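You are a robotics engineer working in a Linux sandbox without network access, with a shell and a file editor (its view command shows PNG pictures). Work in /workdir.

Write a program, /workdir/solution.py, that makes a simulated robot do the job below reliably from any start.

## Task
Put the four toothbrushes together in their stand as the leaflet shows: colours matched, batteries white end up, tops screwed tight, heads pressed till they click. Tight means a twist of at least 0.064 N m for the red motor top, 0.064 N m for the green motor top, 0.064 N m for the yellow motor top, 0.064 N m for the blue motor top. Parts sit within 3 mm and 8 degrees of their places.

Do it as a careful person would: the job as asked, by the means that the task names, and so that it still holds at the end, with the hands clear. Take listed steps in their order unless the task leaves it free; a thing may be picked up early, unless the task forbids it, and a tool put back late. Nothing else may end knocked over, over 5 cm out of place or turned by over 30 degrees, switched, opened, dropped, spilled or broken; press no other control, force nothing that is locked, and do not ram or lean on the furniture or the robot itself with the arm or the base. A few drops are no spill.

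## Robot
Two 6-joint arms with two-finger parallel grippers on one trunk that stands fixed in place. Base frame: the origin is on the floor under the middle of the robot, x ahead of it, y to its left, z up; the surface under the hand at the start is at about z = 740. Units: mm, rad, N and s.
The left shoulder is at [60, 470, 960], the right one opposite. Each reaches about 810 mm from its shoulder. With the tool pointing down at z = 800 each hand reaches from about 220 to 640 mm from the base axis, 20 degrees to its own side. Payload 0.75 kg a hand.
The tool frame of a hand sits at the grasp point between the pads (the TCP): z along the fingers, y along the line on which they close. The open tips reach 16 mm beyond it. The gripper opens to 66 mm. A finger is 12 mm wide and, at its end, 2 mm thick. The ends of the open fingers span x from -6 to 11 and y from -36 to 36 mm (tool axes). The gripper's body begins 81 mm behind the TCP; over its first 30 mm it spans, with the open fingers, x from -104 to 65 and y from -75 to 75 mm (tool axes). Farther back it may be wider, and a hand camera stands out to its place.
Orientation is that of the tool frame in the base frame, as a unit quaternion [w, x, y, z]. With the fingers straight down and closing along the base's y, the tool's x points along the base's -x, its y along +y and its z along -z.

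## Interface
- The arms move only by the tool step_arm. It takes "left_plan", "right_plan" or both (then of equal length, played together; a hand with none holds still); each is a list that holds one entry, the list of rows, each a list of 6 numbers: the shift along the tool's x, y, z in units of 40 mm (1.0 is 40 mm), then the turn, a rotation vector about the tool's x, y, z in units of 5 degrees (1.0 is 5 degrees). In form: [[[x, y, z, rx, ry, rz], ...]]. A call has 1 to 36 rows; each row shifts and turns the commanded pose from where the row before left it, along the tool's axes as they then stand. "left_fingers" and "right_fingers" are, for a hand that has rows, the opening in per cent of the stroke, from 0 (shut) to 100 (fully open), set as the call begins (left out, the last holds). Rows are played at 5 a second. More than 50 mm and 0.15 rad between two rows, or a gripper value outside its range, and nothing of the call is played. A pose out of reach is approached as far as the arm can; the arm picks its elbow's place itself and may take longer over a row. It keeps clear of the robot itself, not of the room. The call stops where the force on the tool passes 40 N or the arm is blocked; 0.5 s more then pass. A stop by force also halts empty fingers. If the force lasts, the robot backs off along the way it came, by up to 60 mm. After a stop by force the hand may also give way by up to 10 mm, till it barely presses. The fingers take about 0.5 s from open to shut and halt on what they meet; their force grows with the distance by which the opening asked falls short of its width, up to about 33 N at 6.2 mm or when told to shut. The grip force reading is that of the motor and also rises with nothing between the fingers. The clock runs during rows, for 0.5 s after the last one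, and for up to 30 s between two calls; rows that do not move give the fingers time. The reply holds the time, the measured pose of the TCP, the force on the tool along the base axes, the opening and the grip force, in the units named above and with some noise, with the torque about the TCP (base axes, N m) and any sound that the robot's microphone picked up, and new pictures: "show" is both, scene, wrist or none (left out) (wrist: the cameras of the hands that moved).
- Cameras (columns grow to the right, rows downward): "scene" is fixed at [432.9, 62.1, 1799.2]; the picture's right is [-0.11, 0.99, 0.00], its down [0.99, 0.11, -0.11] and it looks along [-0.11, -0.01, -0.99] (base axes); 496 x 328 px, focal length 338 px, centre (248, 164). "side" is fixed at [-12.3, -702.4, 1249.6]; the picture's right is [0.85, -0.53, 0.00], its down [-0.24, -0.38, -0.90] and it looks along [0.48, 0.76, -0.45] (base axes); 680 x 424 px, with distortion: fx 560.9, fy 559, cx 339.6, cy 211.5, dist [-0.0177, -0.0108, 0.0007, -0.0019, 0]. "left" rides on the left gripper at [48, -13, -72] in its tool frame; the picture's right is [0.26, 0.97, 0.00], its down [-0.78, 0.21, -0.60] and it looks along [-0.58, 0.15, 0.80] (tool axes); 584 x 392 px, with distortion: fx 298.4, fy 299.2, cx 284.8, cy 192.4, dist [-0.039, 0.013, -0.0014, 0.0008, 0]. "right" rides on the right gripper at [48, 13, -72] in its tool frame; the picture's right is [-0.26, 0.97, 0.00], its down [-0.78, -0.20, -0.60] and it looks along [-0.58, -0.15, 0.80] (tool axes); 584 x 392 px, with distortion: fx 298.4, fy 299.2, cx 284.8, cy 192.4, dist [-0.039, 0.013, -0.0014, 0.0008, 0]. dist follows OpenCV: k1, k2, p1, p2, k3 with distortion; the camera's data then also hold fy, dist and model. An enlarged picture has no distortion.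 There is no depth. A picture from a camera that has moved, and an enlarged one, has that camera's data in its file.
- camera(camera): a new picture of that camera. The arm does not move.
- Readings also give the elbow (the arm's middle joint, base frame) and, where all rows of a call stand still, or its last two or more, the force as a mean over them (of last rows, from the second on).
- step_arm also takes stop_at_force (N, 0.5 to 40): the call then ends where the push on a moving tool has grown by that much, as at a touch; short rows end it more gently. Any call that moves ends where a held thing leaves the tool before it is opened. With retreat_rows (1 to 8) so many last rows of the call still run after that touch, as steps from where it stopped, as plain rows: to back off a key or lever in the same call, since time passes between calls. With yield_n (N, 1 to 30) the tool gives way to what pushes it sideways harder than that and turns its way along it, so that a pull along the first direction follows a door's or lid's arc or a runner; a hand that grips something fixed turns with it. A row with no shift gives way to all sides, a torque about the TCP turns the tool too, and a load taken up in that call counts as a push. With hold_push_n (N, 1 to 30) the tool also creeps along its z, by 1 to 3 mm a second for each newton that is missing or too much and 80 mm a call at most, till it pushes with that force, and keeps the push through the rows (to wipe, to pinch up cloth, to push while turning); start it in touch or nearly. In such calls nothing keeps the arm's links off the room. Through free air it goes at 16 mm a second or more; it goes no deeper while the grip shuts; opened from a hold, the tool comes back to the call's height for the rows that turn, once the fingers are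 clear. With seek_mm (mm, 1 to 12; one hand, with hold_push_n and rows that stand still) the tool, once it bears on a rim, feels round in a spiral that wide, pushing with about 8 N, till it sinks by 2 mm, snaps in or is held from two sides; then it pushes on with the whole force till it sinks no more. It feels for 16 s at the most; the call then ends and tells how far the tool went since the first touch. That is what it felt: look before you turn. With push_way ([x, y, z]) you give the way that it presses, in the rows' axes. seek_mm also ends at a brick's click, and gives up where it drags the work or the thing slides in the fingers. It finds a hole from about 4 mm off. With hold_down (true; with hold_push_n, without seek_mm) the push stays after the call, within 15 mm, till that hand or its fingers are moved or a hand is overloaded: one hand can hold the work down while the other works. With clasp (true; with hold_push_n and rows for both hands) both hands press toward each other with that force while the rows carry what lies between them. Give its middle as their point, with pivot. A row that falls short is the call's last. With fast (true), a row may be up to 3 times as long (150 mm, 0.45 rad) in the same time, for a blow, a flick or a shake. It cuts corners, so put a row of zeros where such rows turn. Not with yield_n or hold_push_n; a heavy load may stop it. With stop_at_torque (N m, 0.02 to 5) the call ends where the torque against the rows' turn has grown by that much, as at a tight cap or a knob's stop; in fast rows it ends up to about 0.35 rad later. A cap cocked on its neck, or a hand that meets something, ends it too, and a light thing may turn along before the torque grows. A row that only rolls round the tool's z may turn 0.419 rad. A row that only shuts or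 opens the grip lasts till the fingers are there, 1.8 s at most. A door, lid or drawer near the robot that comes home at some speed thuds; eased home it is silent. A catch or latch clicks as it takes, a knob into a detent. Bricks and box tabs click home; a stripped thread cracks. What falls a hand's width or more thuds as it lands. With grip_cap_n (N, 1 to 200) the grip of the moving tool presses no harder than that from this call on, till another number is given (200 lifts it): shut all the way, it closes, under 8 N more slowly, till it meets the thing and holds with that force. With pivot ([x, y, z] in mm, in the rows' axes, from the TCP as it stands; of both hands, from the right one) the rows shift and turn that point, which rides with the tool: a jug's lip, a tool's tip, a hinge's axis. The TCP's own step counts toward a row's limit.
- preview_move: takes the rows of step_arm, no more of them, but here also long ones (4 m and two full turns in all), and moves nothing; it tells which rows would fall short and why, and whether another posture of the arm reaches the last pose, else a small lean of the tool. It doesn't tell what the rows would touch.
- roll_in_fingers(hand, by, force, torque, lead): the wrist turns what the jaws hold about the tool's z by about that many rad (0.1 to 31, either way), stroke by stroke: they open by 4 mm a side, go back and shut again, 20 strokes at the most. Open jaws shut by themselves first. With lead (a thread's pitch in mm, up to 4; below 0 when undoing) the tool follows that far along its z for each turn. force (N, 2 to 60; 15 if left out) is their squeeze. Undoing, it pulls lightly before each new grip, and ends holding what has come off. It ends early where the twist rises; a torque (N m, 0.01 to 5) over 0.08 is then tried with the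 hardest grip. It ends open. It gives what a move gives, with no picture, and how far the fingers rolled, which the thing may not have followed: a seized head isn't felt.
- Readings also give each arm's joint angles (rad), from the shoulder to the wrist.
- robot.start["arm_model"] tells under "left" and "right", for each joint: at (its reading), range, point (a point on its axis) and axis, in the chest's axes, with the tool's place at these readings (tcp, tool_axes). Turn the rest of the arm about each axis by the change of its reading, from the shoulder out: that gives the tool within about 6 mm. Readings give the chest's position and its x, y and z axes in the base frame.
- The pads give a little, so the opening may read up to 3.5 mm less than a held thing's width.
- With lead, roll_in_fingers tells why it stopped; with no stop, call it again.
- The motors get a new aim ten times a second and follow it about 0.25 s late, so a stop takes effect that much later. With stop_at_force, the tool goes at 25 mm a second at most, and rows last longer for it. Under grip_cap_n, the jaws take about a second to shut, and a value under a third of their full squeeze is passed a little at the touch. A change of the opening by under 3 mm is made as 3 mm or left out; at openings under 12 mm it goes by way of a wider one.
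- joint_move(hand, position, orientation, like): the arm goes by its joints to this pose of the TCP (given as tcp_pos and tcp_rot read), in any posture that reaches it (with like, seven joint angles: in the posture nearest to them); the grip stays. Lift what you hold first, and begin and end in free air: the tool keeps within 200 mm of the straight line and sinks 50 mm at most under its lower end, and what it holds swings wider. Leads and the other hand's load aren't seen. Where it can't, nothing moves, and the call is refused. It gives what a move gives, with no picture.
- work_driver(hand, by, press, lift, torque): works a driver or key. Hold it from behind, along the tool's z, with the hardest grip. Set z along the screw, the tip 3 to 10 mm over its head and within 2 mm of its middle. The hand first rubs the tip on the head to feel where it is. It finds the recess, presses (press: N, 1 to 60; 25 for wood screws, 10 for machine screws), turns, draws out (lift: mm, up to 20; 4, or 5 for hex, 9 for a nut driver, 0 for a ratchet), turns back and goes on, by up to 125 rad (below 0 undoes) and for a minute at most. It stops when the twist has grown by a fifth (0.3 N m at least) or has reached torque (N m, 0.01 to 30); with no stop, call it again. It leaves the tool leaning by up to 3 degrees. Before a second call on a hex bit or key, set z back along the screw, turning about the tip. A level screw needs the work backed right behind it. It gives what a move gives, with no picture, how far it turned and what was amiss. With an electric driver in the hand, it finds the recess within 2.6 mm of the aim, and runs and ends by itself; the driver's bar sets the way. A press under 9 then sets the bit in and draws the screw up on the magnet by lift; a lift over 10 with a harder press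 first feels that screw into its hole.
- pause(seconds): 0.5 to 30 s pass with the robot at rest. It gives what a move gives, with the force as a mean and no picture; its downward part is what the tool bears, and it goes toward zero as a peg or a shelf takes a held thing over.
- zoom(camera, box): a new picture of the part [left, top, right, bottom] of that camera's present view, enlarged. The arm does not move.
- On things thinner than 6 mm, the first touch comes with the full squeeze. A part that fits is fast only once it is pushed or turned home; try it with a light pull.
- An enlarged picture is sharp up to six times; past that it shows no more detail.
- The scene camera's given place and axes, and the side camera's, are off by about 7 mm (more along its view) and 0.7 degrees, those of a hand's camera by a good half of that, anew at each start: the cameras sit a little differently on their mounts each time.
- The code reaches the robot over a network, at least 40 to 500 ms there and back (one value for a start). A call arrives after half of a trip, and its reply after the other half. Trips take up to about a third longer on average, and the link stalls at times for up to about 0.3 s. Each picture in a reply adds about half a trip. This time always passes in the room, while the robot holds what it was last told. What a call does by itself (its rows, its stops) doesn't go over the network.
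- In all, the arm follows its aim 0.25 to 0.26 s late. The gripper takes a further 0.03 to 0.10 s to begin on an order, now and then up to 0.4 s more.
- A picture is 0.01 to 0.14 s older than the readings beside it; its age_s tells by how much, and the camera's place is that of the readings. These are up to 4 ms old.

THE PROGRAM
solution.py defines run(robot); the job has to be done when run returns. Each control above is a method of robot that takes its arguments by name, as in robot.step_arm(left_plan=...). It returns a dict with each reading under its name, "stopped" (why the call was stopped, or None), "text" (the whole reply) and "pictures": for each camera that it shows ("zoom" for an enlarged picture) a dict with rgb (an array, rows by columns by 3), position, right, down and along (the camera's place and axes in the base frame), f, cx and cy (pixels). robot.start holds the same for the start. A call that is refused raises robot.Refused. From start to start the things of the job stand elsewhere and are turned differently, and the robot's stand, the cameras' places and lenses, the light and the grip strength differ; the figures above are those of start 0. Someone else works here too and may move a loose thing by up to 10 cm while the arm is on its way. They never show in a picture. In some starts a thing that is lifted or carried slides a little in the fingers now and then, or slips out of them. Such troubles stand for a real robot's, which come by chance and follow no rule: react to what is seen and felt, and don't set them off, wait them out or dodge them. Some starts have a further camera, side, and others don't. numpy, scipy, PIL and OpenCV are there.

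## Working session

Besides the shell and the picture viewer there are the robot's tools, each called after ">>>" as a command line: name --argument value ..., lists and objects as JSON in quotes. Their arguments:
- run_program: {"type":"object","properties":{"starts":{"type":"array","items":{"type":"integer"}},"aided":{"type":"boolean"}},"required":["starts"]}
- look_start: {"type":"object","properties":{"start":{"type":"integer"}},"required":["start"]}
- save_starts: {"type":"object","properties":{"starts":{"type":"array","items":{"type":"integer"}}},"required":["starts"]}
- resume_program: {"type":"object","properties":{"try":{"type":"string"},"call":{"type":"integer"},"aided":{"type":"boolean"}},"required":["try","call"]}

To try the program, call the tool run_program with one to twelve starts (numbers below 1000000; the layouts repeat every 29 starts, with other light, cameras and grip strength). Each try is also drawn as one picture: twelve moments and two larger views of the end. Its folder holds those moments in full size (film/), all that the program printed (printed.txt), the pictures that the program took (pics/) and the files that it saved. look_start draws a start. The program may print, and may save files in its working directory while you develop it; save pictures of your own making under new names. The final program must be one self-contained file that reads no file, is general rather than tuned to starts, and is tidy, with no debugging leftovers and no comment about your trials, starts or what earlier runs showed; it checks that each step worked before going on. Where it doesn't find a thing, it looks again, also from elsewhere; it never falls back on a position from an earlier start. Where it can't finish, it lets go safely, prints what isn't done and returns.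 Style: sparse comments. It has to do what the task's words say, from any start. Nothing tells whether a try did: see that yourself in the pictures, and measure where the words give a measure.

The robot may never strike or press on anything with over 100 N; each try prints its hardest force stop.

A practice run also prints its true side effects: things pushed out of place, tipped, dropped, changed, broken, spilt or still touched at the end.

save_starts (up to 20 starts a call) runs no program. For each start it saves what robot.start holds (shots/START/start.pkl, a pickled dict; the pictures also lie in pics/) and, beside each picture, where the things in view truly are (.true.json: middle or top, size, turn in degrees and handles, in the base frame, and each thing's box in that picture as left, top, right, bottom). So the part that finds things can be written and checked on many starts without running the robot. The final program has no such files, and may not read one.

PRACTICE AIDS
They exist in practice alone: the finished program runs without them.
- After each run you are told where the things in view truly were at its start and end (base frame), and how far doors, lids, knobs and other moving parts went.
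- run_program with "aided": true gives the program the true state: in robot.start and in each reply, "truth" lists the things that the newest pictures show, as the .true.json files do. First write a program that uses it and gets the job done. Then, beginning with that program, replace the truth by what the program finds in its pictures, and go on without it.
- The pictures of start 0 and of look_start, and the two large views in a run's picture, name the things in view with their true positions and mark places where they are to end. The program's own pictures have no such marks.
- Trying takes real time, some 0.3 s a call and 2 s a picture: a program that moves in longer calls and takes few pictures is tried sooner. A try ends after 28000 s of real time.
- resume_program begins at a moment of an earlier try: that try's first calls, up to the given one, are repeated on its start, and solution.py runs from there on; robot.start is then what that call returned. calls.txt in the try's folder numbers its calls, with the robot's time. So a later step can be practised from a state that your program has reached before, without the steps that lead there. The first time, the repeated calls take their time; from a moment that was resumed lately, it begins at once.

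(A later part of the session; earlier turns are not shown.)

```bash
cd /workdir && cat src/60_handling.py
```

```text
# ---------------------------------------------------------------- moving about and handling parts

PARK = np.array([0, -0.8, 2, 0, 1.5, 0])
# changes of shoulder and elbow that take the hand up and in
RAISES = [np.array([0, -a, b, 0, 0, 0]) for a, b in
          ((0.04, 0), (0.12, 0), (0.2, 0), (0.3, 0.15), (0.42, 0.15), (0.6, 0.4))]
# views in the stand's axes for the left arm: x, y, distance, heading, tilt, roll
CALIBRATION = [(0, 60, 330, 40, 20, -40), (0, 90, 260, 45, 15, -95), (0, 60, 260, 45, 10, 15),
               (0, 60, 260, -20, 45, 20), (0, 30, 260, 70, 35, -40), (0, -30, 280, 30, 50, -30),
               (0, 30, 220, 0, 25, -80), (0, -40, 240, 40, 15, 30)]
SURVEY = [(-140, -20, 310, 80, 15, 0), (-80, 60, 320, 45, 0, 0), (-150, 250, 300, -50, 5, 0),
          (-60, 270, 320, 0, -5, 0), (110, 280, 320, 35, 15, 0), (110, 280, 340, -20, 20, 0)]
LOOSE = ([(kind, colour) for kind in ('top', 'handle') for colour in COLOURS] + [('battery', 'purple')] * 4
         + [('head', 'cyan')] * 4 + [('ring', colour) for colour in COLOURS])


class Hands:
    """Both arms, their eyes and what they know of the table."""

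    def __init__(self, robot):
        self.link = Link(robot)
        self.arms = [Arm(self.link, side) for side in ('left', 'right')]
        self.eyes = Eyes(self.link, self.arms)
        self.world, self.loose, self.gone, self.stale, self.surveys = None, list(LOOSE), [], True, 0

    def other(self, arm):
        return self.arms[arm is self.arms[0]]

    def room(self, arm, poses, opening=0, skip=()):
        return self.world.room(np.array(poses), arm.balls(opening), [arm.held, *skip], self.other(arm).bulk())

    def swing(self, arm, q, **options):
        """Go to a posture over everything that is in the way."""
        arm.correct(-arm.nudge)
        best = (np.inf,)
        for i, j in sorted(np.ndindex(len(RAISES), len(RAISES)), key=sum):
            stops = [arm.q, arm.q + RAISES[i], q + RAISES[j], q][i == 0:]
            stops[0] = arm.q
            path = [p for a, b in zip(stops, stops[1:]) for p in arm.swing(b, a)]
            fine = np.linspace([arm.q] + path[:-1], path, 3)[1:].swapaxes(0, 1).reshape(-1, 6)
            poses = np.array([arm.T] + [arm.tool(p) for p in fine])
            room = self.room(arm, poses, options.get('opening', 0))
            gone = np.r_[0, np.cumsum(norm(np.diff(poses[:, :3, 3], axis=0)))]
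            lack = (np.min([room[0] + 0.2 * gone, room[-1] + 0.2 * (gone[-1] - gone)], 0).clip(None, 22) - room).max()
            if lack < best[0] - 1 and ((arm.low < fine) & (fine < arm.high + 0.05))[:, 1:3].all():
                best = (lack, path, room.min() - min(room[0], room[-1], 2))
            if lack < 2:
                break
        if len(best) == 1 or best[2] < 0:
            raise Trouble('no free way was found')
        return arm.follow(best[1], **options)

    def travel(self, arm, T, alone=True, **options):
        q = arm.solve(T, 0.01)
        if q is None:
            raise Trouble('a pose is out of reach')
        if alone:
            self.park(self.other(arm))
        return self.swing(arm, q, **options)

    def park(self, arm):
        if np.abs(arm.q - PARK).max() > 0.15:
            self.swing(arm, PARK)

    def withdraw(self, arm, skip=(), distance=45, prefer=UP):
        """Back out along the straight way that leaves the most room."""
        ways = [unit(prefer), UP, -arm.T[:3, 2], *unit(UP + circle(0, 0.4, count=8)[0]), *unit(UP + circle(0, 1, count=8)[0])]
        rooms = [self.room(arm, shifted(arm.T, np.outer([0.15, 0.3, 0.5, 0.75, 1], way) * distance), skip=skip)
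                 .clip(None, 6).mean() + 1.5 * way @ prefer for way in ways]
        for k in np.argsort(rooms)[::-1]:
            path = arm.straight(shifted(arm.T, distance * ways[k]), 12)
            if path:
                return arm.follow(path)

    def view(self, arm, reply=None):
        reply = reply or self.link.call('camera', camera=arm.side)
        return self.eyes.hand_view(arm, reply['pictures'][arm.side], self.world.things())

    def watch(self, spy, target, skip, poses=(), tried=()):
        """Post a hand where it sees a point from aside while the other goes through some poses."""
        world, other = self.world, self.other(spy)
        R = tool_axes(np.arange(-100, 101, 10) * DEG, np.arange(25, 66, 10)[:, None] * DEG).reshape(-1, 3, 3)
        T = np.array([spy.aim(target, distance, axes) for axes in R for distance in (190, 225, 260)])
        sights = apply(T, spy.camera[:3, 3]) - target
        rays = pose(np.array([turn_onto(UP, way) for way in unit(sights)]), target)
        beam = np.c_[np.outer(np.arange(8, 170, 7), UP), np.full(24, 4)]
        free = world.room(rays, beam, skip, placed((*poses, other.T)[0], other.balls()), ground=False)
        behind = world.leaflet.distance(apply(rays, np.outer(np.arange(40, 400, 20), -UP))).min(1)
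        cost = (world.cost(spy, T, STROKE, [(0, 0), (30, 0)], other=other.bulk(*poses), margin=6)
                + 3 * ramp(free, 8, -8) + ramp(behind, 30, 10) + 12 * (rays[:, 2, 2] - 0.36) ** 2 + norm(sights) / 150)
        for view in tried:
            cost += 3 * ramp(unit(sights) @ unit(view.eye - target), 0.85, 0.97)
        for _ in range(4):
            k = cost.argmin()
            try:
                return self.view(spy, self.travel(spy, T[k], alone=False, opening=STROKE, rest=2, show='wrist'))
            except Trouble:
                cost[norm(T[:, :3, 3] - T[k, :3, 3]) < 50] = np.inf
        raise Trouble(f'the {spy.side} hand finds no place to watch from')

    def tour(self, arm, stations, turn=0):
        views = []
        for x, y, distance, heading, tilt, roll in stations:
            R = tool_axes(arm.sign * (heading + turn) * DEG, tilt * DEG) @ rot_z(-arm.sign * roll * DEG)
            T = arm.aim(apply(self.world.stand.T, [x, -arm.sign * y, DECK - 8]), distance, R)
            if arm.solve(T) is not None and T[2, 3] > FLOOR + 120:
                try:
                    views.append(self.view(arm, self.travel(arm, T, opening=STROKE, rest=2, show='wrist')))
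                except Trouble:
                    continue
        return views

    def calibrate(self):
        for arm in self.arms:
            arm.follow(arm.swing(PARK))
        self.scene_views()
        self.world = World(self.eyes.stand)
        for arm in self.arms:
            for turn in (0, 15, -15):
                if len(arm.sightings) < 6:
                    self.tour(arm, CALIBRATION, turn)
            if len(arm.sightings) < 6:
                raise Trouble(f'the {arm.side} hand does not see the stand')

    def scene_views(self):
        for name in ['scene', 'scene'] + ['side'] * ('side' in self.eyes.gains):
            try:
                return self.eyes.fixed_views(name)
            except Trouble:
                continue
        if self.world is None:
            raise Trouble('the stand is not to be seen')
        return []

    def survey(self):
        """Find all loose parts afresh, each time from somewhat other places."""
        turn = (0, 18, -18)[self.surveys % 3]
        views = [view for arm in self.arms[::-1] for view in self.tour(arm, SURVEY, turn)]
        for arm in self.arms:
            self.park(arm)
        self.identify(views + self.scene_views())

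    def identify(self, views):
        world = self.world
        world.leaflet, world.cloths = world.leaflet or Leaflet(views, world.stand), Cloths(views)
        spots = grid((200, 780), (-520, 620), 4)
        spots = spots[(world.cloths.distance(spots + TABLE * UP) > 8) & (world.leaflet.distance(spots + TABLE * UP) > 8)]
        former, world.parts, self.surveys = world.parts, [], self.surveys + 1
        for kind, colour in self.loose:
            former = [old for old in former if all(norm(old.middle - part.middle) > 15 for part in world.parts)]
            part = next((old for old in former if (old.kind, old.colour) == (kind, colour)), None)
            for skip in (self.gone, [])[not self.gone:]:
                found = search(kind, colour, views, spots, world.stand, world.things(), [world.leaflet, *skip],
                               0.2 if part else 0.1)
                if found:
                    part = found.at(shifted(found.T, -world.stand.distance(found.hull()).min() * UP))
                    break
            world.parts += [part] if part else []
        self.stale = len(world.parts) < len(self.loose) and self.surveys < 3

    def forget(self, part):
        """A part is not where it was thought to be, so the next survey looks elsewhere first."""
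        self.world.parts = [other for other in self.world.parts if other is not part]
        self.gone, self.stale = self.gone[-3:] + [part], True

    def refind(self, part, view, radius):
        """Seek a part near its last place in one view."""
        stand, others = self.world.stand, self.world.things(part)
        starts = [shifted(part.T, min(radius / 3, 7) * way) for way in (0 * UP, EX, -EX, EY, -EY)]
        perched = self.world.perched(part)
        found = not perched and search(part.kind, part.colour, [view], around(part.middle, radius, 1.5 + radius / 50),
                                       stand, others)

        def fit(trial):
            share = fit_part(trial, [view], resting(trial, 5, 2), (6, 3.5, 2, 1.2, 0.8), others)
            return share - 0.02 * abs(stand.distance(trial.hull()).min()) * (not perched), trial

        share, best = best_fit(fit, [part.at(T) for T in starts] + [found] * bool(found), 0.02)
        part.T = best.T if share > 0.47 else part.T
        return share > 0.47

    def audit(self, view, but):
        """Make sure that the loose parts in a view are still where they were."""
        for part in self.world.parts:
            X, normals, names = part.surface()
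            own = (names == part.colour) & (apply(part.T, X)[:, 2] > part.middle[2] - 6)
            uv = view.project(apply(part.T, X[own]))
            if part is not but and not self.world.perched(part) and view.shows(uv, 15).all() and norm(view.eye - part.middle) < 400:
                evidence = Evidence([view], self.world.things(part))
                spots = around(part.T[:3, 3], 6, 3) + part.T[2, 3] * UP
                shown = evidence.share(part.colour, spots, X[own] @ part.T[:3, :3].T).max()
                seen = view.at(evidence.free[0], uv).mean()
                hides_itself = part.kind == 'battery' and abs(unit(view.eye - part.middle) @ part.axis) > 0.9
                if seen > 0.8 and shown < 0.05 and not hides_itself and not self.refind(part, view, 120):
                    self.forget(part)
                    raise Trouble(f'the {part} has been moved')

    def measure(self, arm, part, view):
        """Measure a loose part and its neighbours in a hand's view. False if it lies elsewhere."""
        world, before = self.world, part.middle
        if not self.refind(part, view, 20) and not self.refind(part, view, 130):
            self.forget(part)
            raise Trouble(f'the {part} is not where it was')
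        if norm(part.middle - before) > 30:
            return False
        close = self.eyes.close_up(arm, swollen(part.hull(), 10))
        self.refind(part, close, 6)
        if not world.perched(part):
            sunk = np.clip(-world.stand.distance(part.hull()).min(), -5, 5) * UP
            part.T, view.T = shifted(part.T, sunk), shifted(view.T, sunk)
            arm.correct(sunk)
        self.audit(view, part)
        for other in world.parts:
            if other is not part and norm(other.middle - part.middle) < 100:
                trial = copy(other)
                if fit_part(trial, [view], resting(trial, 3, 0.3), (5, 3, 1.5, 1), world.things(other)) > 0.55:
                    other.T = trial.T
        return True

    def grip(self, part, goal, avoid):
        """Close a hand on a part with a grasp that suits the goal, or a place where the grip can be changed."""
        move = Planner(self.world, self.arms, part, avoid).plan(goal)
        for attempt in range(5):
            arm = move.arm
            view = self.view(arm, self.travel(arm, self.standoff(part, move), opening=move.opening,
                                              rest=2, show='wrist'))
            measured = self.measure(arm, part, view)
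            move = Planner(self.world, [arm] if attempt > 1 and measured else self.arms, part, avoid).plan(goal)
            way = twist(arm.T, self.standoff(part, move), arm.T[:3, 3])
            if measured and move.arm is arm and norm(way[:3]) < 35 and norm(way[3:]) < 25 * DEG:
                break
        else:
            raise Trouble(f'no grasp of the {part} was settled on')
        T = part.T @ move.take
        avoid.append(move.take)
        if norm(way[:3]) > 4 or norm(way[3:]) > 3 * DEG:
            arm.settle(backed(self.standoff(part, move), -10), 10, 3.5, 9, T[:3, 2], opening=move.opening)
        arm.settle(backed(T, 8), 10, 1.2, 3, T[:3, 2], opening=move.opening)
        arm.settle(T, 4, 1.5, 1.5)
        arm.close(WIDTH[part.kind])
        arm.held, arm.hold = part, shifted(inv(move.give), apply(inv(arm.T), T[:3, 3]) * [1, 0, 1])
        arm.refresh()
        return move

    def standoff(self, part, move):
        T = part.T @ move.take
        proud = 16 - apply(inv(T), part.hull())[:, 2].min()
        for back in np.arange(proud + 26, 0, -8):
            if move.arm.solve(backed(T, back), 0.03) is not None:
                break
        return backed(T, back)

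    def see_held(self, arm, own, second=None, others=()):
        """Measure how a part sits in the fingers, even if it has slid or swung in them. False if it is not seen.
        A second view, of the other hand, also tells where the fingers are."""
        part, views = arm.held, [own, second] if second else [own]
        if arm.reading('gripper_width') < 2:
            raise Trouble(f'the {part} has slipped out')
        if second:
            arm.doubt = arm.doubt + 0.4 * np.eye(3)
            own.doubt, second.doubt = 0 * arm.doubt, arm.doubt + self.other(arm).doubt

        def fit(trial, play=(1.5, 0.8, 1.5, 1.5, 4, 1.5)):
            share = fit_part(trial, views, certainty(play, arm.T[:3, :3]), others=others, focus=0)
            return share * (trial.distance(apply(arm.T, 10 * UP)) < 8), trial, views[-1].slip

        best = best_fit(fit, [copy(part)])
        if best[0] < 0.6:
            other = best_fit(lambda trial: fit(trial, [3, 0.8, 3, 1.5, 8, 1.5]), map(part.at, slides(arm, views, others)))
            best = other if other[0] > best[0] + 0.08 else best
        share, found, slip = best
        if share > 0.36:
            arm.hold = inv(arm.T) @ found.T
            arm.correct(arm.doubt @ np.linalg.solve(second.doubt, slip) if second else 0)
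        return share > 0.36

    def set_down(self, arm, goal, opening):
        part = arm.held
        reply = self.travel(arm, shifted(goal @ inv(arm.hold), 40 * UP), rest=2, show='wrist')
        view = self.view(arm, reply)
        self.audit(view, part)
        self.see_held(arm, view)
        self.see_held(arm, self.eyes.close_up(arm, swollen(part.hull(), 10)))
        T = goal @ inv(arm.hold)
        arm.line(shifted(T, 25 * UP), 8)
        arm.line(shifted(T, 6 * UP), 6)
        arm.bear_down(1.5, rest=7)
        arm.open(opening)
        part.T = shifted(goal, (part.middle - apply(goal, part.length / 2 * UP)) * [1, 1, 0])
        self.withdraw(arm, prefer=-arm.T[:3, 2])

    def put_away(self, arm):
        """Set down whatever a hand holds, on the handiest free spot."""
        part, opening = arm.held, WIDTH[arm.held.kind] + 10
        goals = np.array([T @ pose(rot_z(SPINS)) for T in Planner(self.world, [arm], part).rest_poses()])
        for drop in (0, 4, 10, 20):
            there = shifted(goals.reshape(-1, 4, 4), drop * UP)
            cost = self.world.cost(arm, there @ inv(arm.hold), opening, PLACING, [part])
            cost += 30 * bool(drop) * there[:, 2, 2]
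            if cost.min() < np.inf:
                self.stale = self.stale or drop > 0
                return self.set_down(arm, there[cost.argmin()], opening)
        raise Trouble(f'there is no place for the {part}')

    def let_go(self):
        """Bring both hands to a safe, empty state, whatever has happened."""
        for arm in sorted(self.arms, key=lambda arm: -arm.T[2, 3]):
            for _ in range(3):
                try:
                    if arm.held and arm.reading('gripper_width') < 2:
                        self.forget(arm.held)
                        arm.held = None
                    if not arm.held and arm.opening == 0:
                        arm.open(arm.reading('gripper_width') + 9)
                    if self.room(arm, [arm.T])[0] < 12:
                        self.withdraw(arm, prefer=UP if arm.held else -arm.T[:3, 2])
                    if arm.held:
                        self.put_away(arm)
                    break
                except Trouble:
                    self.stale = True


def swollen(X, margin):
    return X + margin * unit(X - X.mean(0))
```

```bash
cd /workdir && cat src/50_finding.py
```

```text
# ---------------------------------------------------------------- finding things

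def grid(x, y, spacing):
    return np.mgrid[x[0]:x[1]:spacing, y[0]:y[1]:spacing, 0:1].reshape(3, -1).T


def around(point, radius, spacing):
    return grid(*(point[:2, None] + [-radius, radius]), spacing)


class Evidence:
    """The colours that some views show beside the things that are known."""

    def __init__(self, views, known=()):
        self.views, self.free, self.layers = views, [], {}
        for view in views:
            mask = view.hidden.copy()
            for thing in known:
                thing.paint(view, mask, 1)
            self.free.append(np.float32(mask == 0))

    def share(self, name, middles, offsets, normals=None):
        """For each middle, the share of the points around it that are seen in a colour."""
        total = np.zeros((len(middles), 2))
        for k, view in enumerate(self.views):
            inside = np.flatnonzero(view.frames(view.project(middles), -view.f * norm(offsets).max() / 300))
            if (k, name) not in self.layers:
                self.layers[k, name] = cv2.merge([self.free[k] * view.map(name), self.free[k]])
            for chunk in np.array_split(inside, len(inside) // 20000 + 1) if len(inside) else ():
                v = (np.float32((middles[chunk] - view.eye) @ view.T[:3, :3])[:, None]
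                     + np.float32(offsets @ view.T[:3, :3]))
                uv = v[..., :2] * (view.f / np.maximum(v[..., 2:], 1)) + view.centre
                seen = cv2.remap(self.layers[k, name], np.float32(uv), None, cv2.INTER_NEAREST)
                weight = np.ones(seen.shape[:2]) if normals is None else 2 * ramp(
                    unit(view.eye - middles[chunk]) @ normals.T, 0.1, 0.4)
                total[chunk] += (weight[:, None] @ seen)[:, 0] / len(offsets)
        return total[:, 0] / (total[:, 1] + 0.15 * np.sqrt(len(self.views)) + len(self.views) / 30)


class Leaflet:
    """The leaflet that leans back behind the mat; its pose is that of its lower edge."""
    HALF, BACK, HIGH = 210, 145, 262

    def __init__(self, views, stand):
        evidence, best = Evidence(views, [stand]), -1
        spots = apply(stand.T, grid((125, 300), (-250, 250), 5)) + (TABLE + 5) * UP
        slope = unit([self.BACK, 0, self.HIGH])
        for yaw in np.arange(-20, 21, 4) * DEG:
            R = stand.T[:3, :3] @ rot_z(yaw)
            inner, outer = (np.array([y * EY + d * slope for y in np.linspace(-190, 190, 7)] + [
                side * (self.HALF - d) * EY + t * slope for side in (-1, 1) for t in (20, 60, 110, 170)]) @ R.T
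                for d in (6, -12))
            score = evidence.share('light', spots, inner) - evidence.share('light', spots, outer)
            if score.max() > best:
                best, self.T = score.max(), pose(R, spots[score.argmax()])

    def distance(self, X):
        L = apply(inv(self.T), X)
        return np.max([L @ unit([-self.HIGH, 0, self.BACK]), np.abs(L[..., 1]) - self.HALF,
                       L[..., 2] - self.HIGH, -L[..., 0]], 0) - 4

    def paint(self, view, mask, grow=0):
        if apply(inv(self.T), view.eye) @ [-self.HIGH, 0, self.BACK] < 0:
            view.paint(mask, apply(self.T, [[t * self.BACK, y * self.HALF, t * self.HIGH]
                                            for t in (0, 1) for y in (-1, 1)]), grow)


def cloth_outline(view):
    """The patches in the colours of the towel and the shirt that are too large to be parts."""
    outline = np.zeros_like(view.hidden)
    for name, breadth in (('towel', 10), ('shirt', 3)):
        mask = np.uint8(cv2.blur(view.map(name), (7, 7)) > 0.4) & (view.hidden == 0)
        for contour in cv2.findContours(mask, cv2.RETR_EXTERNAL, cv2.CHAIN_APPROX_SIMPLE)[0]:
            scale = view.f / view.depth(view.cast(contour.mean((0, 1)), MAT + 30))
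            if cv2.contourArea(contour) > 1500 * scale ** 2:
                patch = cv2.drawContours(0 * mask, [cv2.convexHull(contour) if name == 'shirt' else contour], 0, 1, -1)
                cut = not view.shows(contour[:, 0] + np.array([[[4, 4]], [[-4, -4]]]), 0).all()
                if distance_transform_edt(patch).max() > (2 if cut else 3) * breadth * scale:
                    outline |= cv2.dilate(patch, np.ones((5, 5), np.uint8))
    return outline


class Cloths:
    """The space that the towel and the shirt take up, carved from their outlines."""
    CELL, CORNER, SIZE = 8, np.array([150, -700, TABLE + 4]), (88, 184, 24)

    def __init__(self, views):
        X = self.CORNER + self.CELL * np.moveaxis(np.indices(self.SIZE), 0, -1)
        seen, outlined, tinted, towel = np.zeros((4,) + self.SIZE)
        for view in views:
            uv, outline = view.project(X), cloth_outline(view)
            visible, tint = view.shows(uv), cv2.blur(view.map('towel') + view.map('shirt'), (9, 9)) > 0.2
            seen, outlined = seen + visible, outlined + visible * view.at(outline, uv)
            tinted += visible * view.at(outline | tint, uv)
            towel += visible * view.at(view.map('towel') - view.map('shirt'), uv)
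            view.hidden |= outline
        solid = np.cumprod((tinted > 0.65 * seen) & (outlined > 0.2 * seen)
                           & (X[..., 2] < TABLE + np.where(towel > 0, 105, 40)), 2)
        solid[-1, -1, -1] = 1
        self.field = self.CELL * distance_transform_edt(1 - solid)

    def distance(self, X):
        cells = np.clip(np.round((X - self.CORNER) / self.CELL), 0, np.subtract(self.SIZE, 1)).astype(int)
        return self.field[cells[..., 0], cells[..., 1], cells[..., 2]]


def rests(kind):
    """The ways in which a part can rest, and how likely each is."""
    yaws = rot_z(np.arange(0, 360, 15) * DEG)
    lying = yaws @ rot_y(np.pi / 2)
    ways = {'head': [(yaws[::2], 1)],
            'ring': [(yaws[:1], 1), (lying[:12:2], 0.85), (yaws[::2] @ rot_y(50 * DEG), 0.8)],
            'top': [(yaws[:1], 1), (lying, 1)]}.get(kind, [(yaws[:1], 1), (lying, 1), ([DOWN], 0.7)])
    return [(R, odds) for group, odds in ways for R in group]


def lying_heads(evidence, spots, stand):
    """A lying head mostly hides its bristles, so it is sought as a white bar on darker ground."""
    def stands_out(inside, outside):
        return evidence.share('bright', spots, inside) - evidence.share('bright', spots, outside)

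    for view in evidence.views:
        stand.mark_bright(view)
    spots = spots[np.argsort(-stands_out(circle(0, 2, count=4)[0], circle(0, 18, count=12)[0]))[:300]]
    widths = [(-22, 4.5), (-14, 4.5), (-6, 4.5), (2, 4), (10, 3), (18, 1.5), (26, 1.5), (37, 4)]
    inside, outside = (np.array([(0, side * (y + margin), z) for z, y in widths for side in (-1, 1)]) for margin in (0, 6))
    outside = np.vstack([outside, [[0, 0, -30], [0, 0, 49]] * 2])
    for R in rot_z(np.arange(0, 360, 10) * DEG) @ rot_y(-87 * DEG):
        score = stands_out(inside @ R.T, outside @ R.T)
        yield from ((max(score[k], 0), 0.6, pose(R, spots[k] - 25 * R[:, 2])) for k in np.argsort(-score)[:10])


def guesses(part, evidence, spots):
    """Poses of rest at the spots, with how well they explain the colours in the views and their odds."""
    X, normals, names = part.surface()
    found, likely, hull = [], {}, part.hull()
    for R, odds in rests(part.kind):
        low, high = (hull @ R[2]).min(), (hull @ R[2]).max()
        # the lower flank of a standing part mirrors the table
        true_colour = (X @ R[2] > low + 0.4 * (high - low)) | (names == 'white') | (high - low < 40)
        key = X[true_colour & (names == part.colour)].mean(0)
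        height = key @ R[2] - low
        level = round(height / 4)
        if level not in likely:
            out = np.vstack([circle(0, 1, count=4)[0], [UP] if height < 20 else np.zeros((0, 3))])
            score = evidence.share(part.colour, spots + height * UP, 4 * out, out)
            best = np.argsort(-score)[:300]
            likely[level] = spots[best[score[best] > 0.1]]
        middles, score = likely[level] + height * UP, 1
        for name in set(names):
            own = true_colour & (names == name)
            share = evidence.share(name, middles, (X[own] - key) @ R.T, normals[own] @ R.T)
            score = score * share ** (1 if name == part.colour else 0.5)
        found += [(score[k], odds, pose(R, middles[k] - R @ key)) for k in np.argsort(-score)[:25]]
    return found


def resting(part, shift, lift):
    """What is known of a part that rests somewhere near its present pose."""
    lean = 0.3 if abs(part.axis[2]) > 0.99 else 8
    return certainty([shift, shift, lift, lean, lean, 15])


def search(kind, colour, views, spots, stand, others, known=(), least=0.1):
    """The part that the views show best at one of the spots, or None."""
    spots = spots + np.outer(stand.ground(spots), UP)
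    found = guesses(Part(kind, colour, np.eye(4)), Evidence(views, [stand, *others, *known]), spots)
    if kind == 'head':
        found += lying_heads(Evidence(views, [*others, *known]), spots + 8 * UP, stand)
    best, tried = (None, least), []
    for score, odds, T in sorted(found, key=lambda guess: -guess[0] * guess[1]):
        part, weight = Part(kind, colour, T), np.sqrt(score) * odds
        if len(tried) == (6 if kind != 'ring' else 10):
            break
        if weight < best[1] or any(norm(part.middle - p) < 12 and part.axis @ a > 0.85 for p, a in tried):
            continue
        tried.append((part.middle, part.axis))
        sharp = [view.f / norm(view.eye - part.middle) * view.shows(view.project(part.hull())).mean() ** 2
                 for view in views]
        clear = [views[k] for k in np.argsort(sharp)[::-1][:4] if sharp[k] > 0.1]
        share = fit_part(part, clear, resting(part, 5, 2), (5, 3, 2, 1.2), others) if clear else 0
        if weight * share > best[1]:
            best = (part, weight * share)
    return best[0]


def slides(arm, views, others):
    """Poses between the fingers that explain the colours in the views, the best first."""
    part, evidence, found = arm.held, Evidence(views, others), []
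    X, normals, names = part.surface()
    X, pad = X - part.length / 2 * UP, apply(arm.T, 9 * UP)
    for tip in np.arange(-96, 97, 12) * DEG:
        R = arm.T[:3, :3] @ rot_y(tip) @ arm.hold[:3, :3]
        reach = np.array([WIDTH[part.kind] / 2 + 3, part.length / 2 + 6])
        steps = grid(*np.c_[-reach, reach], 2.5)
        middles = pad + steps[:, :2] @ [np.cross(arm.T[:3, 1], R[:, 2]), R[:, 2]]
        score = np.prod([evidence.share(name, middles, X[names == name] @ R.T, normals[names == name] @ R.T)
                         for name in set(names)], 0)
        found += [(score[k], pose(R, middles[k] - part.length / 2 * R[:, 2])) for k in np.argsort(-score)[[0, 6]]]
    return [T for _, T in sorted(found, key=lambda guess: -guess[0])[:8]]
```

```bash
cd /workdir && cat src/55_plans.py
```

```text
# ---------------------------------------------------------------- planning

AMPLE = 25.0
TILTS, SPINS = np.arange(-170, 181, 10) * DEG, np.arange(0, 360, 10) * DEG
# grips: height on the part's axis, how far the finger tips reach past it, spare opening, cost
GRIPS = {'handle': [(58, 10, 10, 0), (58, 6, 10, 0.5), (46, 9, 10, 0.6), (56, 3, 6, 2), (26, 5, 7, 2)],
         'battery': [(36, 6, 10, 0), (35, 3.5, 10, 0.4), (34, 2, 6, 1.5), (20, 3, 7, 2)],
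         'top': [(30, 10, 10, 0), (30, 6, 10, 0.5), (37, 7, 8, 1), (30, 3, 6, 2), (11, 4, 6, 2.5)],
         'ring': [(4.4, 5, 10, 0), (4.4, 2.8, 10, 0), (5.2, 1.8, 10, 0.3), (6.2, 0.8, 10, 0.8), (6.2, 1, 5, 2)],
         'head': [(17, 7, 10, 0), (16, 3.5, 10, 0.6), (17, 5, 6, 1.5)]}
# a part is drawn across its entry with a lean, so that its low edge catches: the lean, and from where to where
LEAN = {'handle': 7 * DEG, 'battery': 10 * DEG, 'top': -7 * DEG, 'ring': 0, 'head': 0}
DRAW = {'handle': (-1.8, 1.5), 'battery': (-1.8, 5), 'top': (-3, 7), 'ring': (0, 0), 'head': (0, 0)}
# straight moves at a grasp: back along the fingers, and up
PICKING = [(0, 0), (15, 0), (35, 0), (65, 0), (0, 20), (0, 45)]
PLACING = [(0, 0), (0, 20), (0, 45), (0, 70)]


def tool_axes(heading, tilt):
    return rot_z(heading) @ rot_y(-tilt) @ DOWN


def grasp(height, depth, heading, tilt):
    """The tool's pose in the axes of a part."""
    R = tool_axes(heading, tilt)
    return pose(R, np.multiply.outer(height, UP) + (np.asarray(depth)[..., None] - 16) * R[..., 2])


def backed(T, back, up=0):
    return shifted(T, up * UP - back * T[..., :3, 2])


def grasps(kind):
    """All grasps of a part by grip, tilt and spin, their openings and what they cost in themselves."""
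    height, depth, spare, cost = np.array(GRIPS[kind]).T[..., None, None]
    G = grasp(height, depth, SPINS, TILTS[:, None])
    cost = cost + np.zeros(G.shape[:3])
    if kind == 'head':
        on_bristles = (np.abs(np.sin(SPINS)) > 0.52) & (np.abs(TILTS)[:, None] < 55 * DEG)
        cost += np.where(on_bristles, np.inf, 2 * np.sin(SPINS) ** 2)
    return G, WIDTH[kind] + spare.ravel(), cost


class World:
    """Everything that stands on the table."""

    def __init__(self, stand):
        self.stand, self.parts, self.leaflet, self.cloths = stand, [], None, None
        self.brushes = {c: Brush(c, stand.hole(c, FLOOR)) for c in stand.colours}

    def things(self, *without):
        return [t for t in self.parts + list(self.brushes.values()) if t.solids and t not in without]

    def perched(self, part):
        return any(norm((part.middle - brush.foot)[:2]) < 15 for brush in self.brushes.values())

    def fixtures(self, X):
        """The distance from the wall at the table's left end and from the robot's platform and bases."""
        x, y, z = np.moveaxis(X, -1, 0)
        return np.min([590 - apply(inv(self.stand.T), X)[..., 1], np.maximum(x - 200, z - 845),
                       np.maximum(np.hypot(x - 60, np.abs(y) - 470) - 105, z - 1000)], 0)

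    def room(self, T, balls, skip=(), other=None, ground=True):
        """The room that balls leave as they ride with each of the poses T. other are more balls."""
        X, r = apply(T, balls[:, :3]), balls[:, 3]
        room = np.full(X.shape[:-1], AMPLE)
        if ground and len(X):
            room = np.min([room, (self.stand.distance(X) - r) * np.where(r < 4.5, 8, 1), self.fixtures(X) - r], 0)
        if self.leaflet and len(X):
            soft = self.cloths.distance(X) - r
            room = np.min([room, self.leaflet.distance(X) - r + 2, 4 + np.maximum(soft, soft / 6)], 0)
        low, high = X.min((0, 1), initial=np.inf), X.max((0, 1), initial=-np.inf)
        for thing in self.things(*skip):
            middle, reach = thing.middle, thing.length / 2 + 8 + AMPLE
            if norm(middle - np.clip(middle, low, high)) < reach + r.max():
                near = norm(X - middle) < reach + r
                steady = 2 * (abs(thing.axis[2]) < 0.5)
                room[near] = np.minimum(room[near], thing.distance(X[near]) - (near * r)[near] + steady)
        for ball in () if other is None else other:
            if norm(ball[:3] - np.clip(ball[:3], low, high)) < AMPLE + ball[3] + r.max():
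                room = np.minimum(room, norm(X - ball[:3]) - r - ball[3] - 3)
        return room.min(-1)

    def cost(self, arm, T, opening, moves, skip=(), other=None, margin=0):
        """How awkward tool poses are for an arm, with the straight moves that start at them."""
        shape, T = T.shape[:-2], T.reshape(-1, 4, 4)
        cost, balls = np.full(len(T), np.inf), hand_balls(opening, arm.sign)
        q, slack = arm.solve_all(T)
        good = np.flatnonzero((slack > 0.03) & (T[:, 2, 2] < 0.4))
        room, least = np.full(len(T), AMPLE), np.full(len(T), 0.5)
        for move in moves:
            moved = backed(T[good], *move)
            there, spare = arm.solve_all(moved)
            room[good] = np.minimum(room[good], self.room(moved, balls, skip, other) - margin)
            least[good] = np.minimum(least[good], spare)
            good = good[(spare > 0.01) & (np.abs(there - q[good]).max(-1) < 1) & (room[good] > -1.5)]
        tight = 8 / np.maximum(room[good], 1.5) + 4 * np.maximum(1.5 - room[good], 0)
        cramped = 0.08 / np.minimum(slack[good], 0.5) + 0.04 / least[good] + 100 * np.maximum(0.08 - slack[good], 0)
        cost[good] = (tight + cramped + 0.15 * np.abs(q[good, 3]) + 0.05 * np.abs(q[good, 5])
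                      + 0.4 / (q[good, 2] - 0.19) ** 2 + 1 + T[good, 2, 2])
        return cost.reshape(shape)


# an arm takes a part with one grasp; at the goal, the same grasp may have another spin
Move = namedtuple('Move', 'cost arm take give opening goal final')
# an arm turns a top clockwise through these tool poses, given in the axes of the brush
Stroke = namedtuple('Stroke', 'cost arm poses sweep')


class Planner:
    """Plans how a part gets to a goal, if need be by way of a place where the grip is changed."""

    def __init__(self, world, arms, part, avoid=()):
        self.world, self.arms, self.part = world, arms, part
        self.G, self.openings, self.own = grasps(part.kind)
        for G in avoid:
            self.own = self.own + 3 * (norm(self.G[..., :3, 2] - G[:3, 2]) < 0.3)

    def costs(self, arm, T, moves):
        return np.array([self.world.cost(arm, T @ G, opening, moves, [self.part])
                         for G, opening in zip(self.G, self.openings)])

    def taking(self, arm):
        """Of grasps that are equally good, the one nearest to the present posture is better."""
        way = np.abs(arm.solve_all(self.part.T @ self.G)[0] - arm.q).max(-1)
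        return self.costs(arm, self.part.T, PICKING) + np.minimum(way, 0.6)

    def seating(self, arm, goal):
        """Grasps are better from above, and where the camera sees the part's foot."""
        camera = self.G @ arm.camera
        foot = apply(inv(camera), np.zeros(3))
        return (self.costs(arm, goal, PLACING) + (TILTS[:, None] / 1.1) ** 2
                + ramp(-foot[..., 1] / np.maximum(foot[..., 2], 1), 0.4, 0.6)
                + 1.5 * ramp(unit(camera[..., :3, 3])[..., 2], 0.96, 0.99))

    def pair(self, arm, taking, giving, goal):
        if self.part.kind == 'head':
            total = taking + giving + self.own
            take = give = np.unravel_index(total.argmin(), total.shape)
        else:
            total = (taking + self.own).min(-1) + giving.min(-1)
            grip = np.unravel_index(total.argmin(), total.shape)
            take, give = (*grip, (taking + self.own)[grip].argmin()), (*grip, giving[grip].argmin())
        return Move(total.min(), arm, self.G[take], self.G[give], self.openings[take[0]], goal, True)

    def rest_poses(self):
        """Poses on free spots of the mat and the table where the part could be set down."""
        stand, part = self.world.stand, self.part
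        spots = grid((290, 520), (-400, 400), 10)
        spots[:, 2] = stand.ground(spots)
        disc = around(0 * UP, 60, 10)
        disc = disc[norm(disc) < part.length / 2 + 15]
        spots = spots[(np.ptp(stand.ground(spots[:, None] + disc), axis=1) == 0) & (spots[:, 2] < DECK)]
        free = np.min([stand.distance(spots + 70 * UP), self.world.cloths.distance(spots)]
                      + [thing.distance(spots + 10 * UP) for thing in self.world.things(part)], 0)
        score = (np.minimum(free, 90) + 8 * np.minimum(stand.distance(spots[:, None] + disc + 9 * UP).min(1), 9)
                 - 0.05 * norm(spots - part.middle) - 0.2 * np.abs(spots[:, 0] - 380) + 2 * (spots[:, 2] - TABLE))
        yaws = rot_z(np.arange(0, 360, 45) * DEG)
        turns = [np.eye(3), *yaws @ rot_y(np.pi / 2)]
        if part.kind == 'head':
            turns = [*yaws, *yaws @ part.T[:3, :3]][:16 if part.axis[2] < 0.9 else 8]
        hull = Part(part.kind, part.colour, np.eye(4)).hull() - part.length / 2 * UP
        for _ in range(4):
            spot = spots[score.argmax()]
            score[norm(spots - spot) < 130] -= 1000
            for R in turns:
                yield pose(R, spot - (hull @ R[2]).min() * UP - part.length / 2 * R[:, 2])

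    def plan(self, goal):
        takings = {arm: self.taking(arm) for arm in self.arms}
        seatings = {arm: self.seating(arm, goal) for arm in self.arms}
        best = min((self.pair(arm, takings[arm], seatings[arm], goal) for arm in self.arms), key=by_cost)
        least = min((cost + self.own).min() for cost in takings.values()) + 7
        for count, T in enumerate(self.rest_poses()):
            if best.cost < least + count / 3:
                break
            there = {arm: self.costs(arm, T, PICKING) for arm in self.arms}
            first = min((self.pair(arm, takings[arm], there[arm], T) for arm in self.arms), key=by_cost)
            then = min(self.pair(arm, there[arm], seatings[arm], goal).cost for arm in self.arms)
            raising = min((there[arm] + self.own)[:, np.abs(TILTS) < 1.1].min() for arm in self.arms)
            first = first._replace(cost=first.cost + min(then, 30 + raising, 50) + 0.5 * (T[2, 2] < 0.5), final=False)
            best = min(best, first, key=by_cost)
        if best.cost == np.inf:
            raise Trouble(f'there is no way to take the {self.part}')
        return best


def by_cost(option):
    return option.cost


def plan_draw(world, arm, goal, other=None):
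    """The way along which a held part is best drawn into its entry, and its lean for that.
    The shoulder should not have to rise while it pushes."""
    ways, best = circle(0, 1, count=12)[0], (np.inf, EX, 0 * EX)
    upright = arm.solve_all(goal @ inv(arm.hold))[0]
    for way, share in product(ways, (1, 0.6)):
        lean = share * LEAN[arm.held.kind] * np.cross(UP, way)
        start, end = (twisted(goal, np.r_[d * way, lean], goal[:3, 3]) @ inv(arm.hold) for d in (-2, 4))
        shoulder = [arm.solve_all(start)[0][1], arm.solve_all(end)[0][1], upright[1]]
        cost = (world.cost(arm, end, arm.reading('gripper_width'), PLACING[:2], [arm.held], other)
                + np.maximum(-np.diff(shoulder), 0) @ [300, 100] - 5 * share)
        best = min(best, (cost, way, lean), key=lambda option: option[0])
    return best[1:]


def plan_stroke(world, arm, brush, other=None):
    """The best turn that an arm can give the top of a brush: long if it works alone, else short."""
    grips = [(33, 9, tilt, 0) for tilt in range(-30, 91, 6)] + [(37, 4, tilt, 0.5) for tilt in range(48, 67, 2)]
    height, depth, tilt, own = np.array(grips).T[..., None]
    G = grasp(SEAT['top'] + height, depth, np.arange(0, -360, -5) * DEG, tilt * DEG)
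    T = pose(p=brush.foot) @ G
    costs = own + world.cost(arm, T, WIDTH['top'] + 10, [(0, 0), (25, 0), (60, 0)], [brush], other)
    best = Stroke(np.inf, arm, None, 0)
    for poses, cost, q in zip(G, costs, arm.solve_all(T)[0]):
        cost = np.where(np.abs(q - np.roll(q, 1, 0)).max(1) < 0.45, cost, np.inf)
        for count in (4, 6, 10, 13, 19, 25, 31, 37, 46, 56, 61)[:None if other is None else 3]:
            spans = (np.arange(len(cost))[:, None] + np.arange(count)) % len(cost)
            total = cost[spans].max(1) + (140 if other is None else 25) / (count - 1)
            if total.min() < best.cost:
                best = Stroke(total.min(), arm, poses[spans[total.argmin()]], (count - 1) * 5 * DEG)
    return best


def plan_hold(world, arms, brush):
    """The arm and the grasp with which to hold a handle, and the stroke of the other arm."""
    headings, tilts = np.arange(0, 360, 5) * DEG, np.arange(60, 91, 5) * DEG
    G = grasp(np.array([46, 52, 58])[:, None, None], 6, headings, tilts[:, None]).reshape(-1, 4, 4)
    T, best = pose(p=brush.foot) @ G, (np.inf,)
    for holder, turner in (arms, arms[::-1]):
        costs = world.cost(holder, T, WIDTH['handle'] + 8, [(0, 0), (25, 0), (55, 0)], [brush])
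        for _ in range(8):
            k = costs.argmin()
            if costs[k] + 2 < best[0]:
                stroke = plan_stroke(world, turner, brush, placed(T[k], hand_balls(WIDTH['handle'], holder.sign)))
                if costs[k] + stroke.cost < best[0]:
                    best = (costs[k] + stroke.cost, holder, G[k], stroke)
            costs[norm(G[:, :3, 2] - G[k, :3, 2]) < 0.15] += 3
    if len(best) == 1:
        raise Trouble(f'the two hands do not fit round the {brush}')
    return best[1:]
```

```bash
cd /workdir && cat src/30_parts.py; cat tmp/ed.py
```

```text
# ---------------------------------------------------------------- parts

class Solid:
    """A body of revolution about z: rows of height, radius and the colour up to the next row."""

    def __init__(self, rows, T=np.eye(4), bore=None):
        self.s, self.r = np.array([row[:2] for row in rows], float).T
        self.colours = [row[2] for row in rows[:-1]]
        self.T, self.bore = T, bore

    def distance(self, T, X):
        """Roughly the signed distance from the surface, where T is the pose of the whole part."""
        L = apply(inv(T @ self.T), X)
        s, r = L[..., 2], np.hypot(L[..., 0], L[..., 1])
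        d = np.inf
        for s0, s1, r0, r1 in zip(self.s, self.s[1:], self.r, self.r[1:]):
            if s1 > s0:
                a, b = r - np.interp(s, (s0, s1), (r0, r1)), np.maximum(s0 - s, s - s1)
                d = np.minimum(d, np.hypot(np.maximum(a, 0), np.maximum(b, 0))
                               + np.minimum(np.maximum(a, b), 0))
        return d

    def slices(self, T):
        T = T @ self.T
        rims = [circle(apply(T, [0, 0, s]), r, T[:3, :3], 16)[0] for s, r in zip(self.s, self.r)]
        return [np.vstack(pair) for pair in zip(rims, rims[1:])]

    def balls(self):
        s = np.linspace(self.s[0], self.s[-1], int((self.s[-1] - self.s[0]) / 6) + 3)[1:-1]
        r = np.minimum(np.interp(s, self.s, self.r), np.minimum(s - self.s[0], self.s[-1] - s))
        rims = [circle(self.s[k] * UP, self.r[k] - 1, count=8)[0] for k in (0, -1)]
        return np.c_[apply(self.T, np.vstack([np.outer(s, UP), *rims])), np.r_[r, np.ones(16)]]

    def surface(self):
        out = circle(0, 1, count=8)[0]
        count = int((self.s[-1] - self.s[0]) / 9) + 2
        rings = [(s, np.interp(s, self.s, self.r), out, self.colours[np.searchsorted(self.s, s) - 1])
                 for s in self.s[0] + (np.arange(count) + 0.5) / count * (self.s[-1] - self.s[0])]
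        if self.r[-1] < 9:
            rings += [(self.s[k], 0.7 * self.r[k], 0 * out + way, self.colours[k]) for k, way in ((0, -UP), (-1, UP))]
        X, normals, names = map(np.concatenate, zip(*[(s * UP + r * out, n, [c] * 8) for s, r, n, c in rings if c]))
        return apply(self.T, X), normals @ self.T[:3, :3].T, names

    def outline(self, T, eye, colour, spacing):
        """The edges that are seen from the eye: outer outline, borders of colours, bore."""
        T = T @ self.T
        p, a = T[:3, 3], T[:3, 2]
        h = (eye - p) @ a
        e1 = unit(eye - p - h * a + 1e-6)
        e2, rho = np.cross(a, e1), (eye - p) @ e1
        axes = np.c_[e1, e2, a]
        names = [colour if c == 'own' else c for c in self.colours]
        normals = unit(np.c_[np.diff(self.s), -np.diff(self.r)])
        normals = np.vstack([[0, -1], normals, [0, 1]])
        names = [names[0]] + names + [names[-1]]
        outer, inner = [], []
        for k, (s, r) in enumerate(zip(self.s, self.r)):
            X, along, out = circle(p + s * a, r, axes, int(2 * np.pi * r / spacing) + 6)
            (r0, s0), (r1, s1) = normals[k:k + 2]
            below = r0 * (rho * out @ e1 - r) + s0 * (h - s) > 0
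            above = r1 * (rho * out @ e1 - r) + s1 * (h - s) > 0
            way = out * (r0 + r1) + a * (s0 + s1)
            for shown, name in ((below & ~above, names[k]), (above & ~below, names[k + 1])):
                outer.append((X[shown], along[shown], way[shown], name))
            for name, other, sign in ((names[k], names[k + 1], 1), (names[k + 1], names[k], -1)):
                if name in HUES and other == 'white':
                    front = dot(out, unit(eye - X)) > 0.15
                    inner.append((X[front], along[front], sign * a, name))
            if k + 1 < len(self.s) and r1 > 0.5:
                t = np.linspace(0, 1, int((self.s[k + 1] - s) / spacing) + 3)[1:-1, None]
                ss, rr = s + t * (self.s[k + 1] - s), r + t * (self.r[k + 1] - r)
                c = (r - s1 * (h - s) / r1) / rho
                for sign in (1, -1) if abs(c) < 1 else ():
                    out = c * e1 + sign * np.sqrt(1 - c * c) * e2
                    outer.append((p + ss * a + rr * out, r1 * a - s1 * out, r1 * out + s1 * a,
                                  names[k + 1]))
        for s, r, sign in self.bore or ():
            if sign * (h - s) > 0.3 * rho:
                inner.append((*circle(p + s * a, r, axes, 16), 'dark'))
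        return outer, inner


DISC = pose(rot_y(-np.pi / 2), (0, 0, 62))
SHAPES = {
    'handle': [Solid([(0, 12.87, 'own'), (70, 12.87, 'own'), (70, 10, 'own'), (80, 9.8)],
                     bore=[(80, 8.15, 1)])],
    'battery': [Solid([(0, 7, 'own'), (40.6, 7.08, 'white'), (40.7, 7.27, 'white'), (49, 7.27)])],
    'top': [Solid([(0, 12.95, 'own'), (4, 13.15, 'white'), (10, 13.3, 'white'), (16.8, 13.2, 'own'),
                   (18, 12.95, 'own'), (40, 12.95, 'own'), (56.2, 9.4, 'own'), (56.2, 2, ''), (80, 2)])],
    'ring': [Solid([(0, 8.4, 'own'), (8.8, 8.4)], bore=[(0, 2.6, -1), (8.8, 2.6, 1)])],
    'head': [Solid([(0, 7, 'white'), (19.5, 7.05, 'white'), (44, 3.7, 'white'), (57, 3.6)]),
             Solid([(-3.4, 6.65, 'white'), (3, 6.6, 'cyan'), (3.1, 6.05, 'cyan'), (10, 6.05)], DISC)]}
LENGTH = {'handle': 80, 'battery': 50, 'top': 80, 'ring': 8.8, 'head': 69}
WIDTH = {'handle': 25.8, 'battery': 14.2, 'top': 26, 'ring': 16.8, 'head': 14.1}
# heights on a brush: where a part's foot enters, where the part is let go and where it ends
ENTRY = {'handle': 28, 'battery': 80, 'top': 80, 'ring': 150, 'head': 150}
RELEASE = {'handle': 0, 'battery': 56, 'top': 76, 'ring': 131, 'head': 135.3}
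SEAT = {'handle': 0, 'battery': 38, 'top': 70, 'ring': 126.4, 'head': 135.3}
PITCH = 2.0
TABLE, MAT, DECK, FLOOR = 740.0, 750.0, 786.0, 758.0


class Part:
    """A loose part. Its z runs from its foot upward as assembled; bristles point along -x."""

    def __init__(self, kind, colour, T):
        self.kind, self.colour, self.T = kind, colour, T
        self.solids, self.length = SHAPES[kind], LENGTH[kind]
        self.covered = -np.inf

    def __str__(self):
        return self.kind if self.kind in ('battery', 'head') else f'{self.colour} {self.kind}'

    @property
    def axis(self):
        return self.T[:3, 2]

    @property
    def middle(self):
        return self.point(self.length / 2)

    def point(self, s):
        return self.T[:3, 3] + s * self.T[:3, 2]

    def twins(self):
        """The part in the other poses in which it looks much the same."""
        turns = {'handle': pose(DOWN, np.outer([80, 70], UP)), 'head': pose(rot_z(np.array([-90, -20, 20, 90, 180]) * DEG))}
        return [self.at(self.T @ turn) for turn in turns.get(self.kind, ())]

    def at(self, T):
        moved = copy(self)
        moved.T = T
        return moved

    def distance(self, X):
        return np.min([solid.distance(self.T, X) for solid in self.solids], 0)

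    def balls(self, T):
        return placed(T, np.vstack([solid.balls() for solid in self.solids]))

    def hull(self):
        return np.vstack([X for solid in self.solids for X in solid.slices(self.T)])

    def surface(self):
        """Points on the surface in the part's own axes, their normals and their colours."""
        X, normals, names = map(np.concatenate, zip(*[solid.surface() for solid in self.solids]))
        return X, normals, np.where(names == 'own', self.colour, names)

    def paint(self, view, mask, grow=0):
        for solid in self.solids:
            for X in solid.slices(self.T):
                view.paint(mask, X, grow)

    def edges(self, view):
        spacing = max(1.2, 3 * view.depth(self.middle) / view.f)
        outlines = [s.outline(self.T, view.eye, self.colour, spacing) for s in self.solids]
        outer = [piece for o in outlines for piece in o[0]]
        edges = Edges(outer + [piece for o in outlines for piece in o[1]])
        beside = edges.X + 0.4 * edges.normals(view.eye)
        ray = unit(beside - view.eye)
        run = np.linspace(-1, 1, 41) * np.abs(np.linspace(-1, 1, 41)) * self.length
        hit = self.distance(beside[:, None] + run[:, None] * ray[:, None]) < 0
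        is_outer = np.arange(len(beside)) < sum(len(piece[0]) for piece in outer)
        covered = np.where(is_outer, hit.any(1), hit[:, run < -3].any(1))
        spaced = np.diff(np.cumsum(norm(np.cross(edges.along, ray)) + 0.1) // 1, prepend=0) > 0
        return edges.keep(spaced & ~covered & (edges.name != '') & (edges.X[:, 2] > self.covered))


class Brush(Part):
    """What stands in one hole of the stand so far."""

    def __init__(self, colour, foot):
        self.kind, self.colour, self.T, self.foot = 'brush', colour, pose(p=foot), foot
        self.solids, self.length, self.covered = [], 0, DECK + 1
        self.kinds, self.slack, self.newcomer = [], 0, None

    def proud(self, kind):
        """How far the brush stands up beyond the entry for a part."""
        return max(self.length - ENTRY[kind], 0)

    def add(self, kind):
        lift = pose(p=SEAT[kind] * UP)
        for solid in map(copy, SHAPES[kind]):
            solid.T, solid.colours = lift @ solid.T, [colour or 'white' for colour in solid.colours]
            self.solids.append(solid)
        self.length = max(self.length, SEAT[kind] + LENGTH[kind])
        self.kinds.append(kind)
        self.slack = 2 * (kind == 'top')


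def fit_part(part, views, prior, reaches=(4, 2.5, 1.5, 0.8, 0.5), others=(), focus=None, blind=0):
    """Move a part onto its outlines in the views; prior is the information about its present pose.
    Outlines may swell a little, far ones do not tell the range of the point at the height focus, and
    each of several views may slip by its doubt. Gives the share of the edges that are in place."""
    start, masks = part.T, [np.zeros_like(view.hidden) for view in views]
    for view, mask in zip(views, masks):
        for other in others:
            nearer = norm(other.middle - view.eye) < norm(part.middle - view.eye)
            if other is not part and (nearer or other.colour == part.colour):
                other.paint(view, mask, 2)
    sights = [part.point(part.length / 2 if focus is None else focus) - view.eye for view in views]
    errors = np.zeros((len(views), 5))
    for reach in reaches:
        T, about = part.T, part.middle
        H, g = prior.copy(), prior @ twist(T, start, about)
        counts, sums = [], []
        for view, mask, sight, error in zip(views, masks, sights, errors):
            scale = view.f / max(view.depth(about), 25)
            pixels = np.clip(reach * scale, 2, 40)
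            part.T = shifted(T, error[:3] + error[4] * unit(sight))
            edges = part.edges(view)
            edges.keep(view.at(mask, view.project(edges.X)) == 0)
            offset, J, count = edges.search(view, pixels, about)
            J = np.c_[J, J[:, :3], norm(J[:, :3]), J[:, :3] @ unit(sight)]
            left = offset - J[:, 9] * error[3]
            weight = robust(left, pixels / 2) * 2
            Hv, gv = J.T @ (J * weight[:, None]), J.T @ (weight * (left + J[:, 6:] @ error))
            spread = block_diag(view.doubt * (len(views) > 1) + 1e-8 * np.eye(3), 0.04 ** 2,
                                max((norm(sight) / 130) ** 3, blind) ** 2)
            slack = np.linalg.inv(Hv[6:, 6:] + np.linalg.inv(spread))
            H, g = H + Hv[:6, :6] - Hv[:6, 6:] @ slack @ Hv[6:, :6], g + gv[:6] - Hv[:6, 6:] @ slack @ gv[6:]
            sums.append((slack, Hv[6:, :6], gv[6:]))
            counts.append(((np.abs(left) < max(1.2, 0.5 * scale)).sum(), count))
        step = np.linalg.solve(H, g)
        part.T, errors = twisted(T, step, about), [slack @ (gv - Hv @ step) for slack, Hv, gv in sums]
    for view, error, (agree, expected) in zip(views, errors, counts):
        view.slip, view.share = error[:3], agree / (expected + 6)
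    agree, expected = np.sum(counts, 0)
    return agree / (expected + 6)


def best_fit(fit, trials, margin=0):
    """The best that fit gives (share, part, ...) for some trials and for the twins of the best among them."""
    best = None
    for trial in trials:
        result = fit(trial)
        best = result if best is None or result[0] > best[0] + margin else best
    twin = max(map(fit, best[1].twins()), key=lambda result: result[0], default=best)
    return twin if twin[0] > best[0] + 0.05 else best
def sub(f,a,b,new):
    f='/workdir/'+f; s=open(f).read(); i=s.index(a); j=s.index(b,i) if b else len(s); open(f,'w').write(s[:i]+new+s[j:])
def rep(f,a,b):
    f='/workdir/'+f; s=open(f).read(); assert s.count(a)==1,(f,a,s.count(a)); open(f,'w').write(s.replace(a,b))
```

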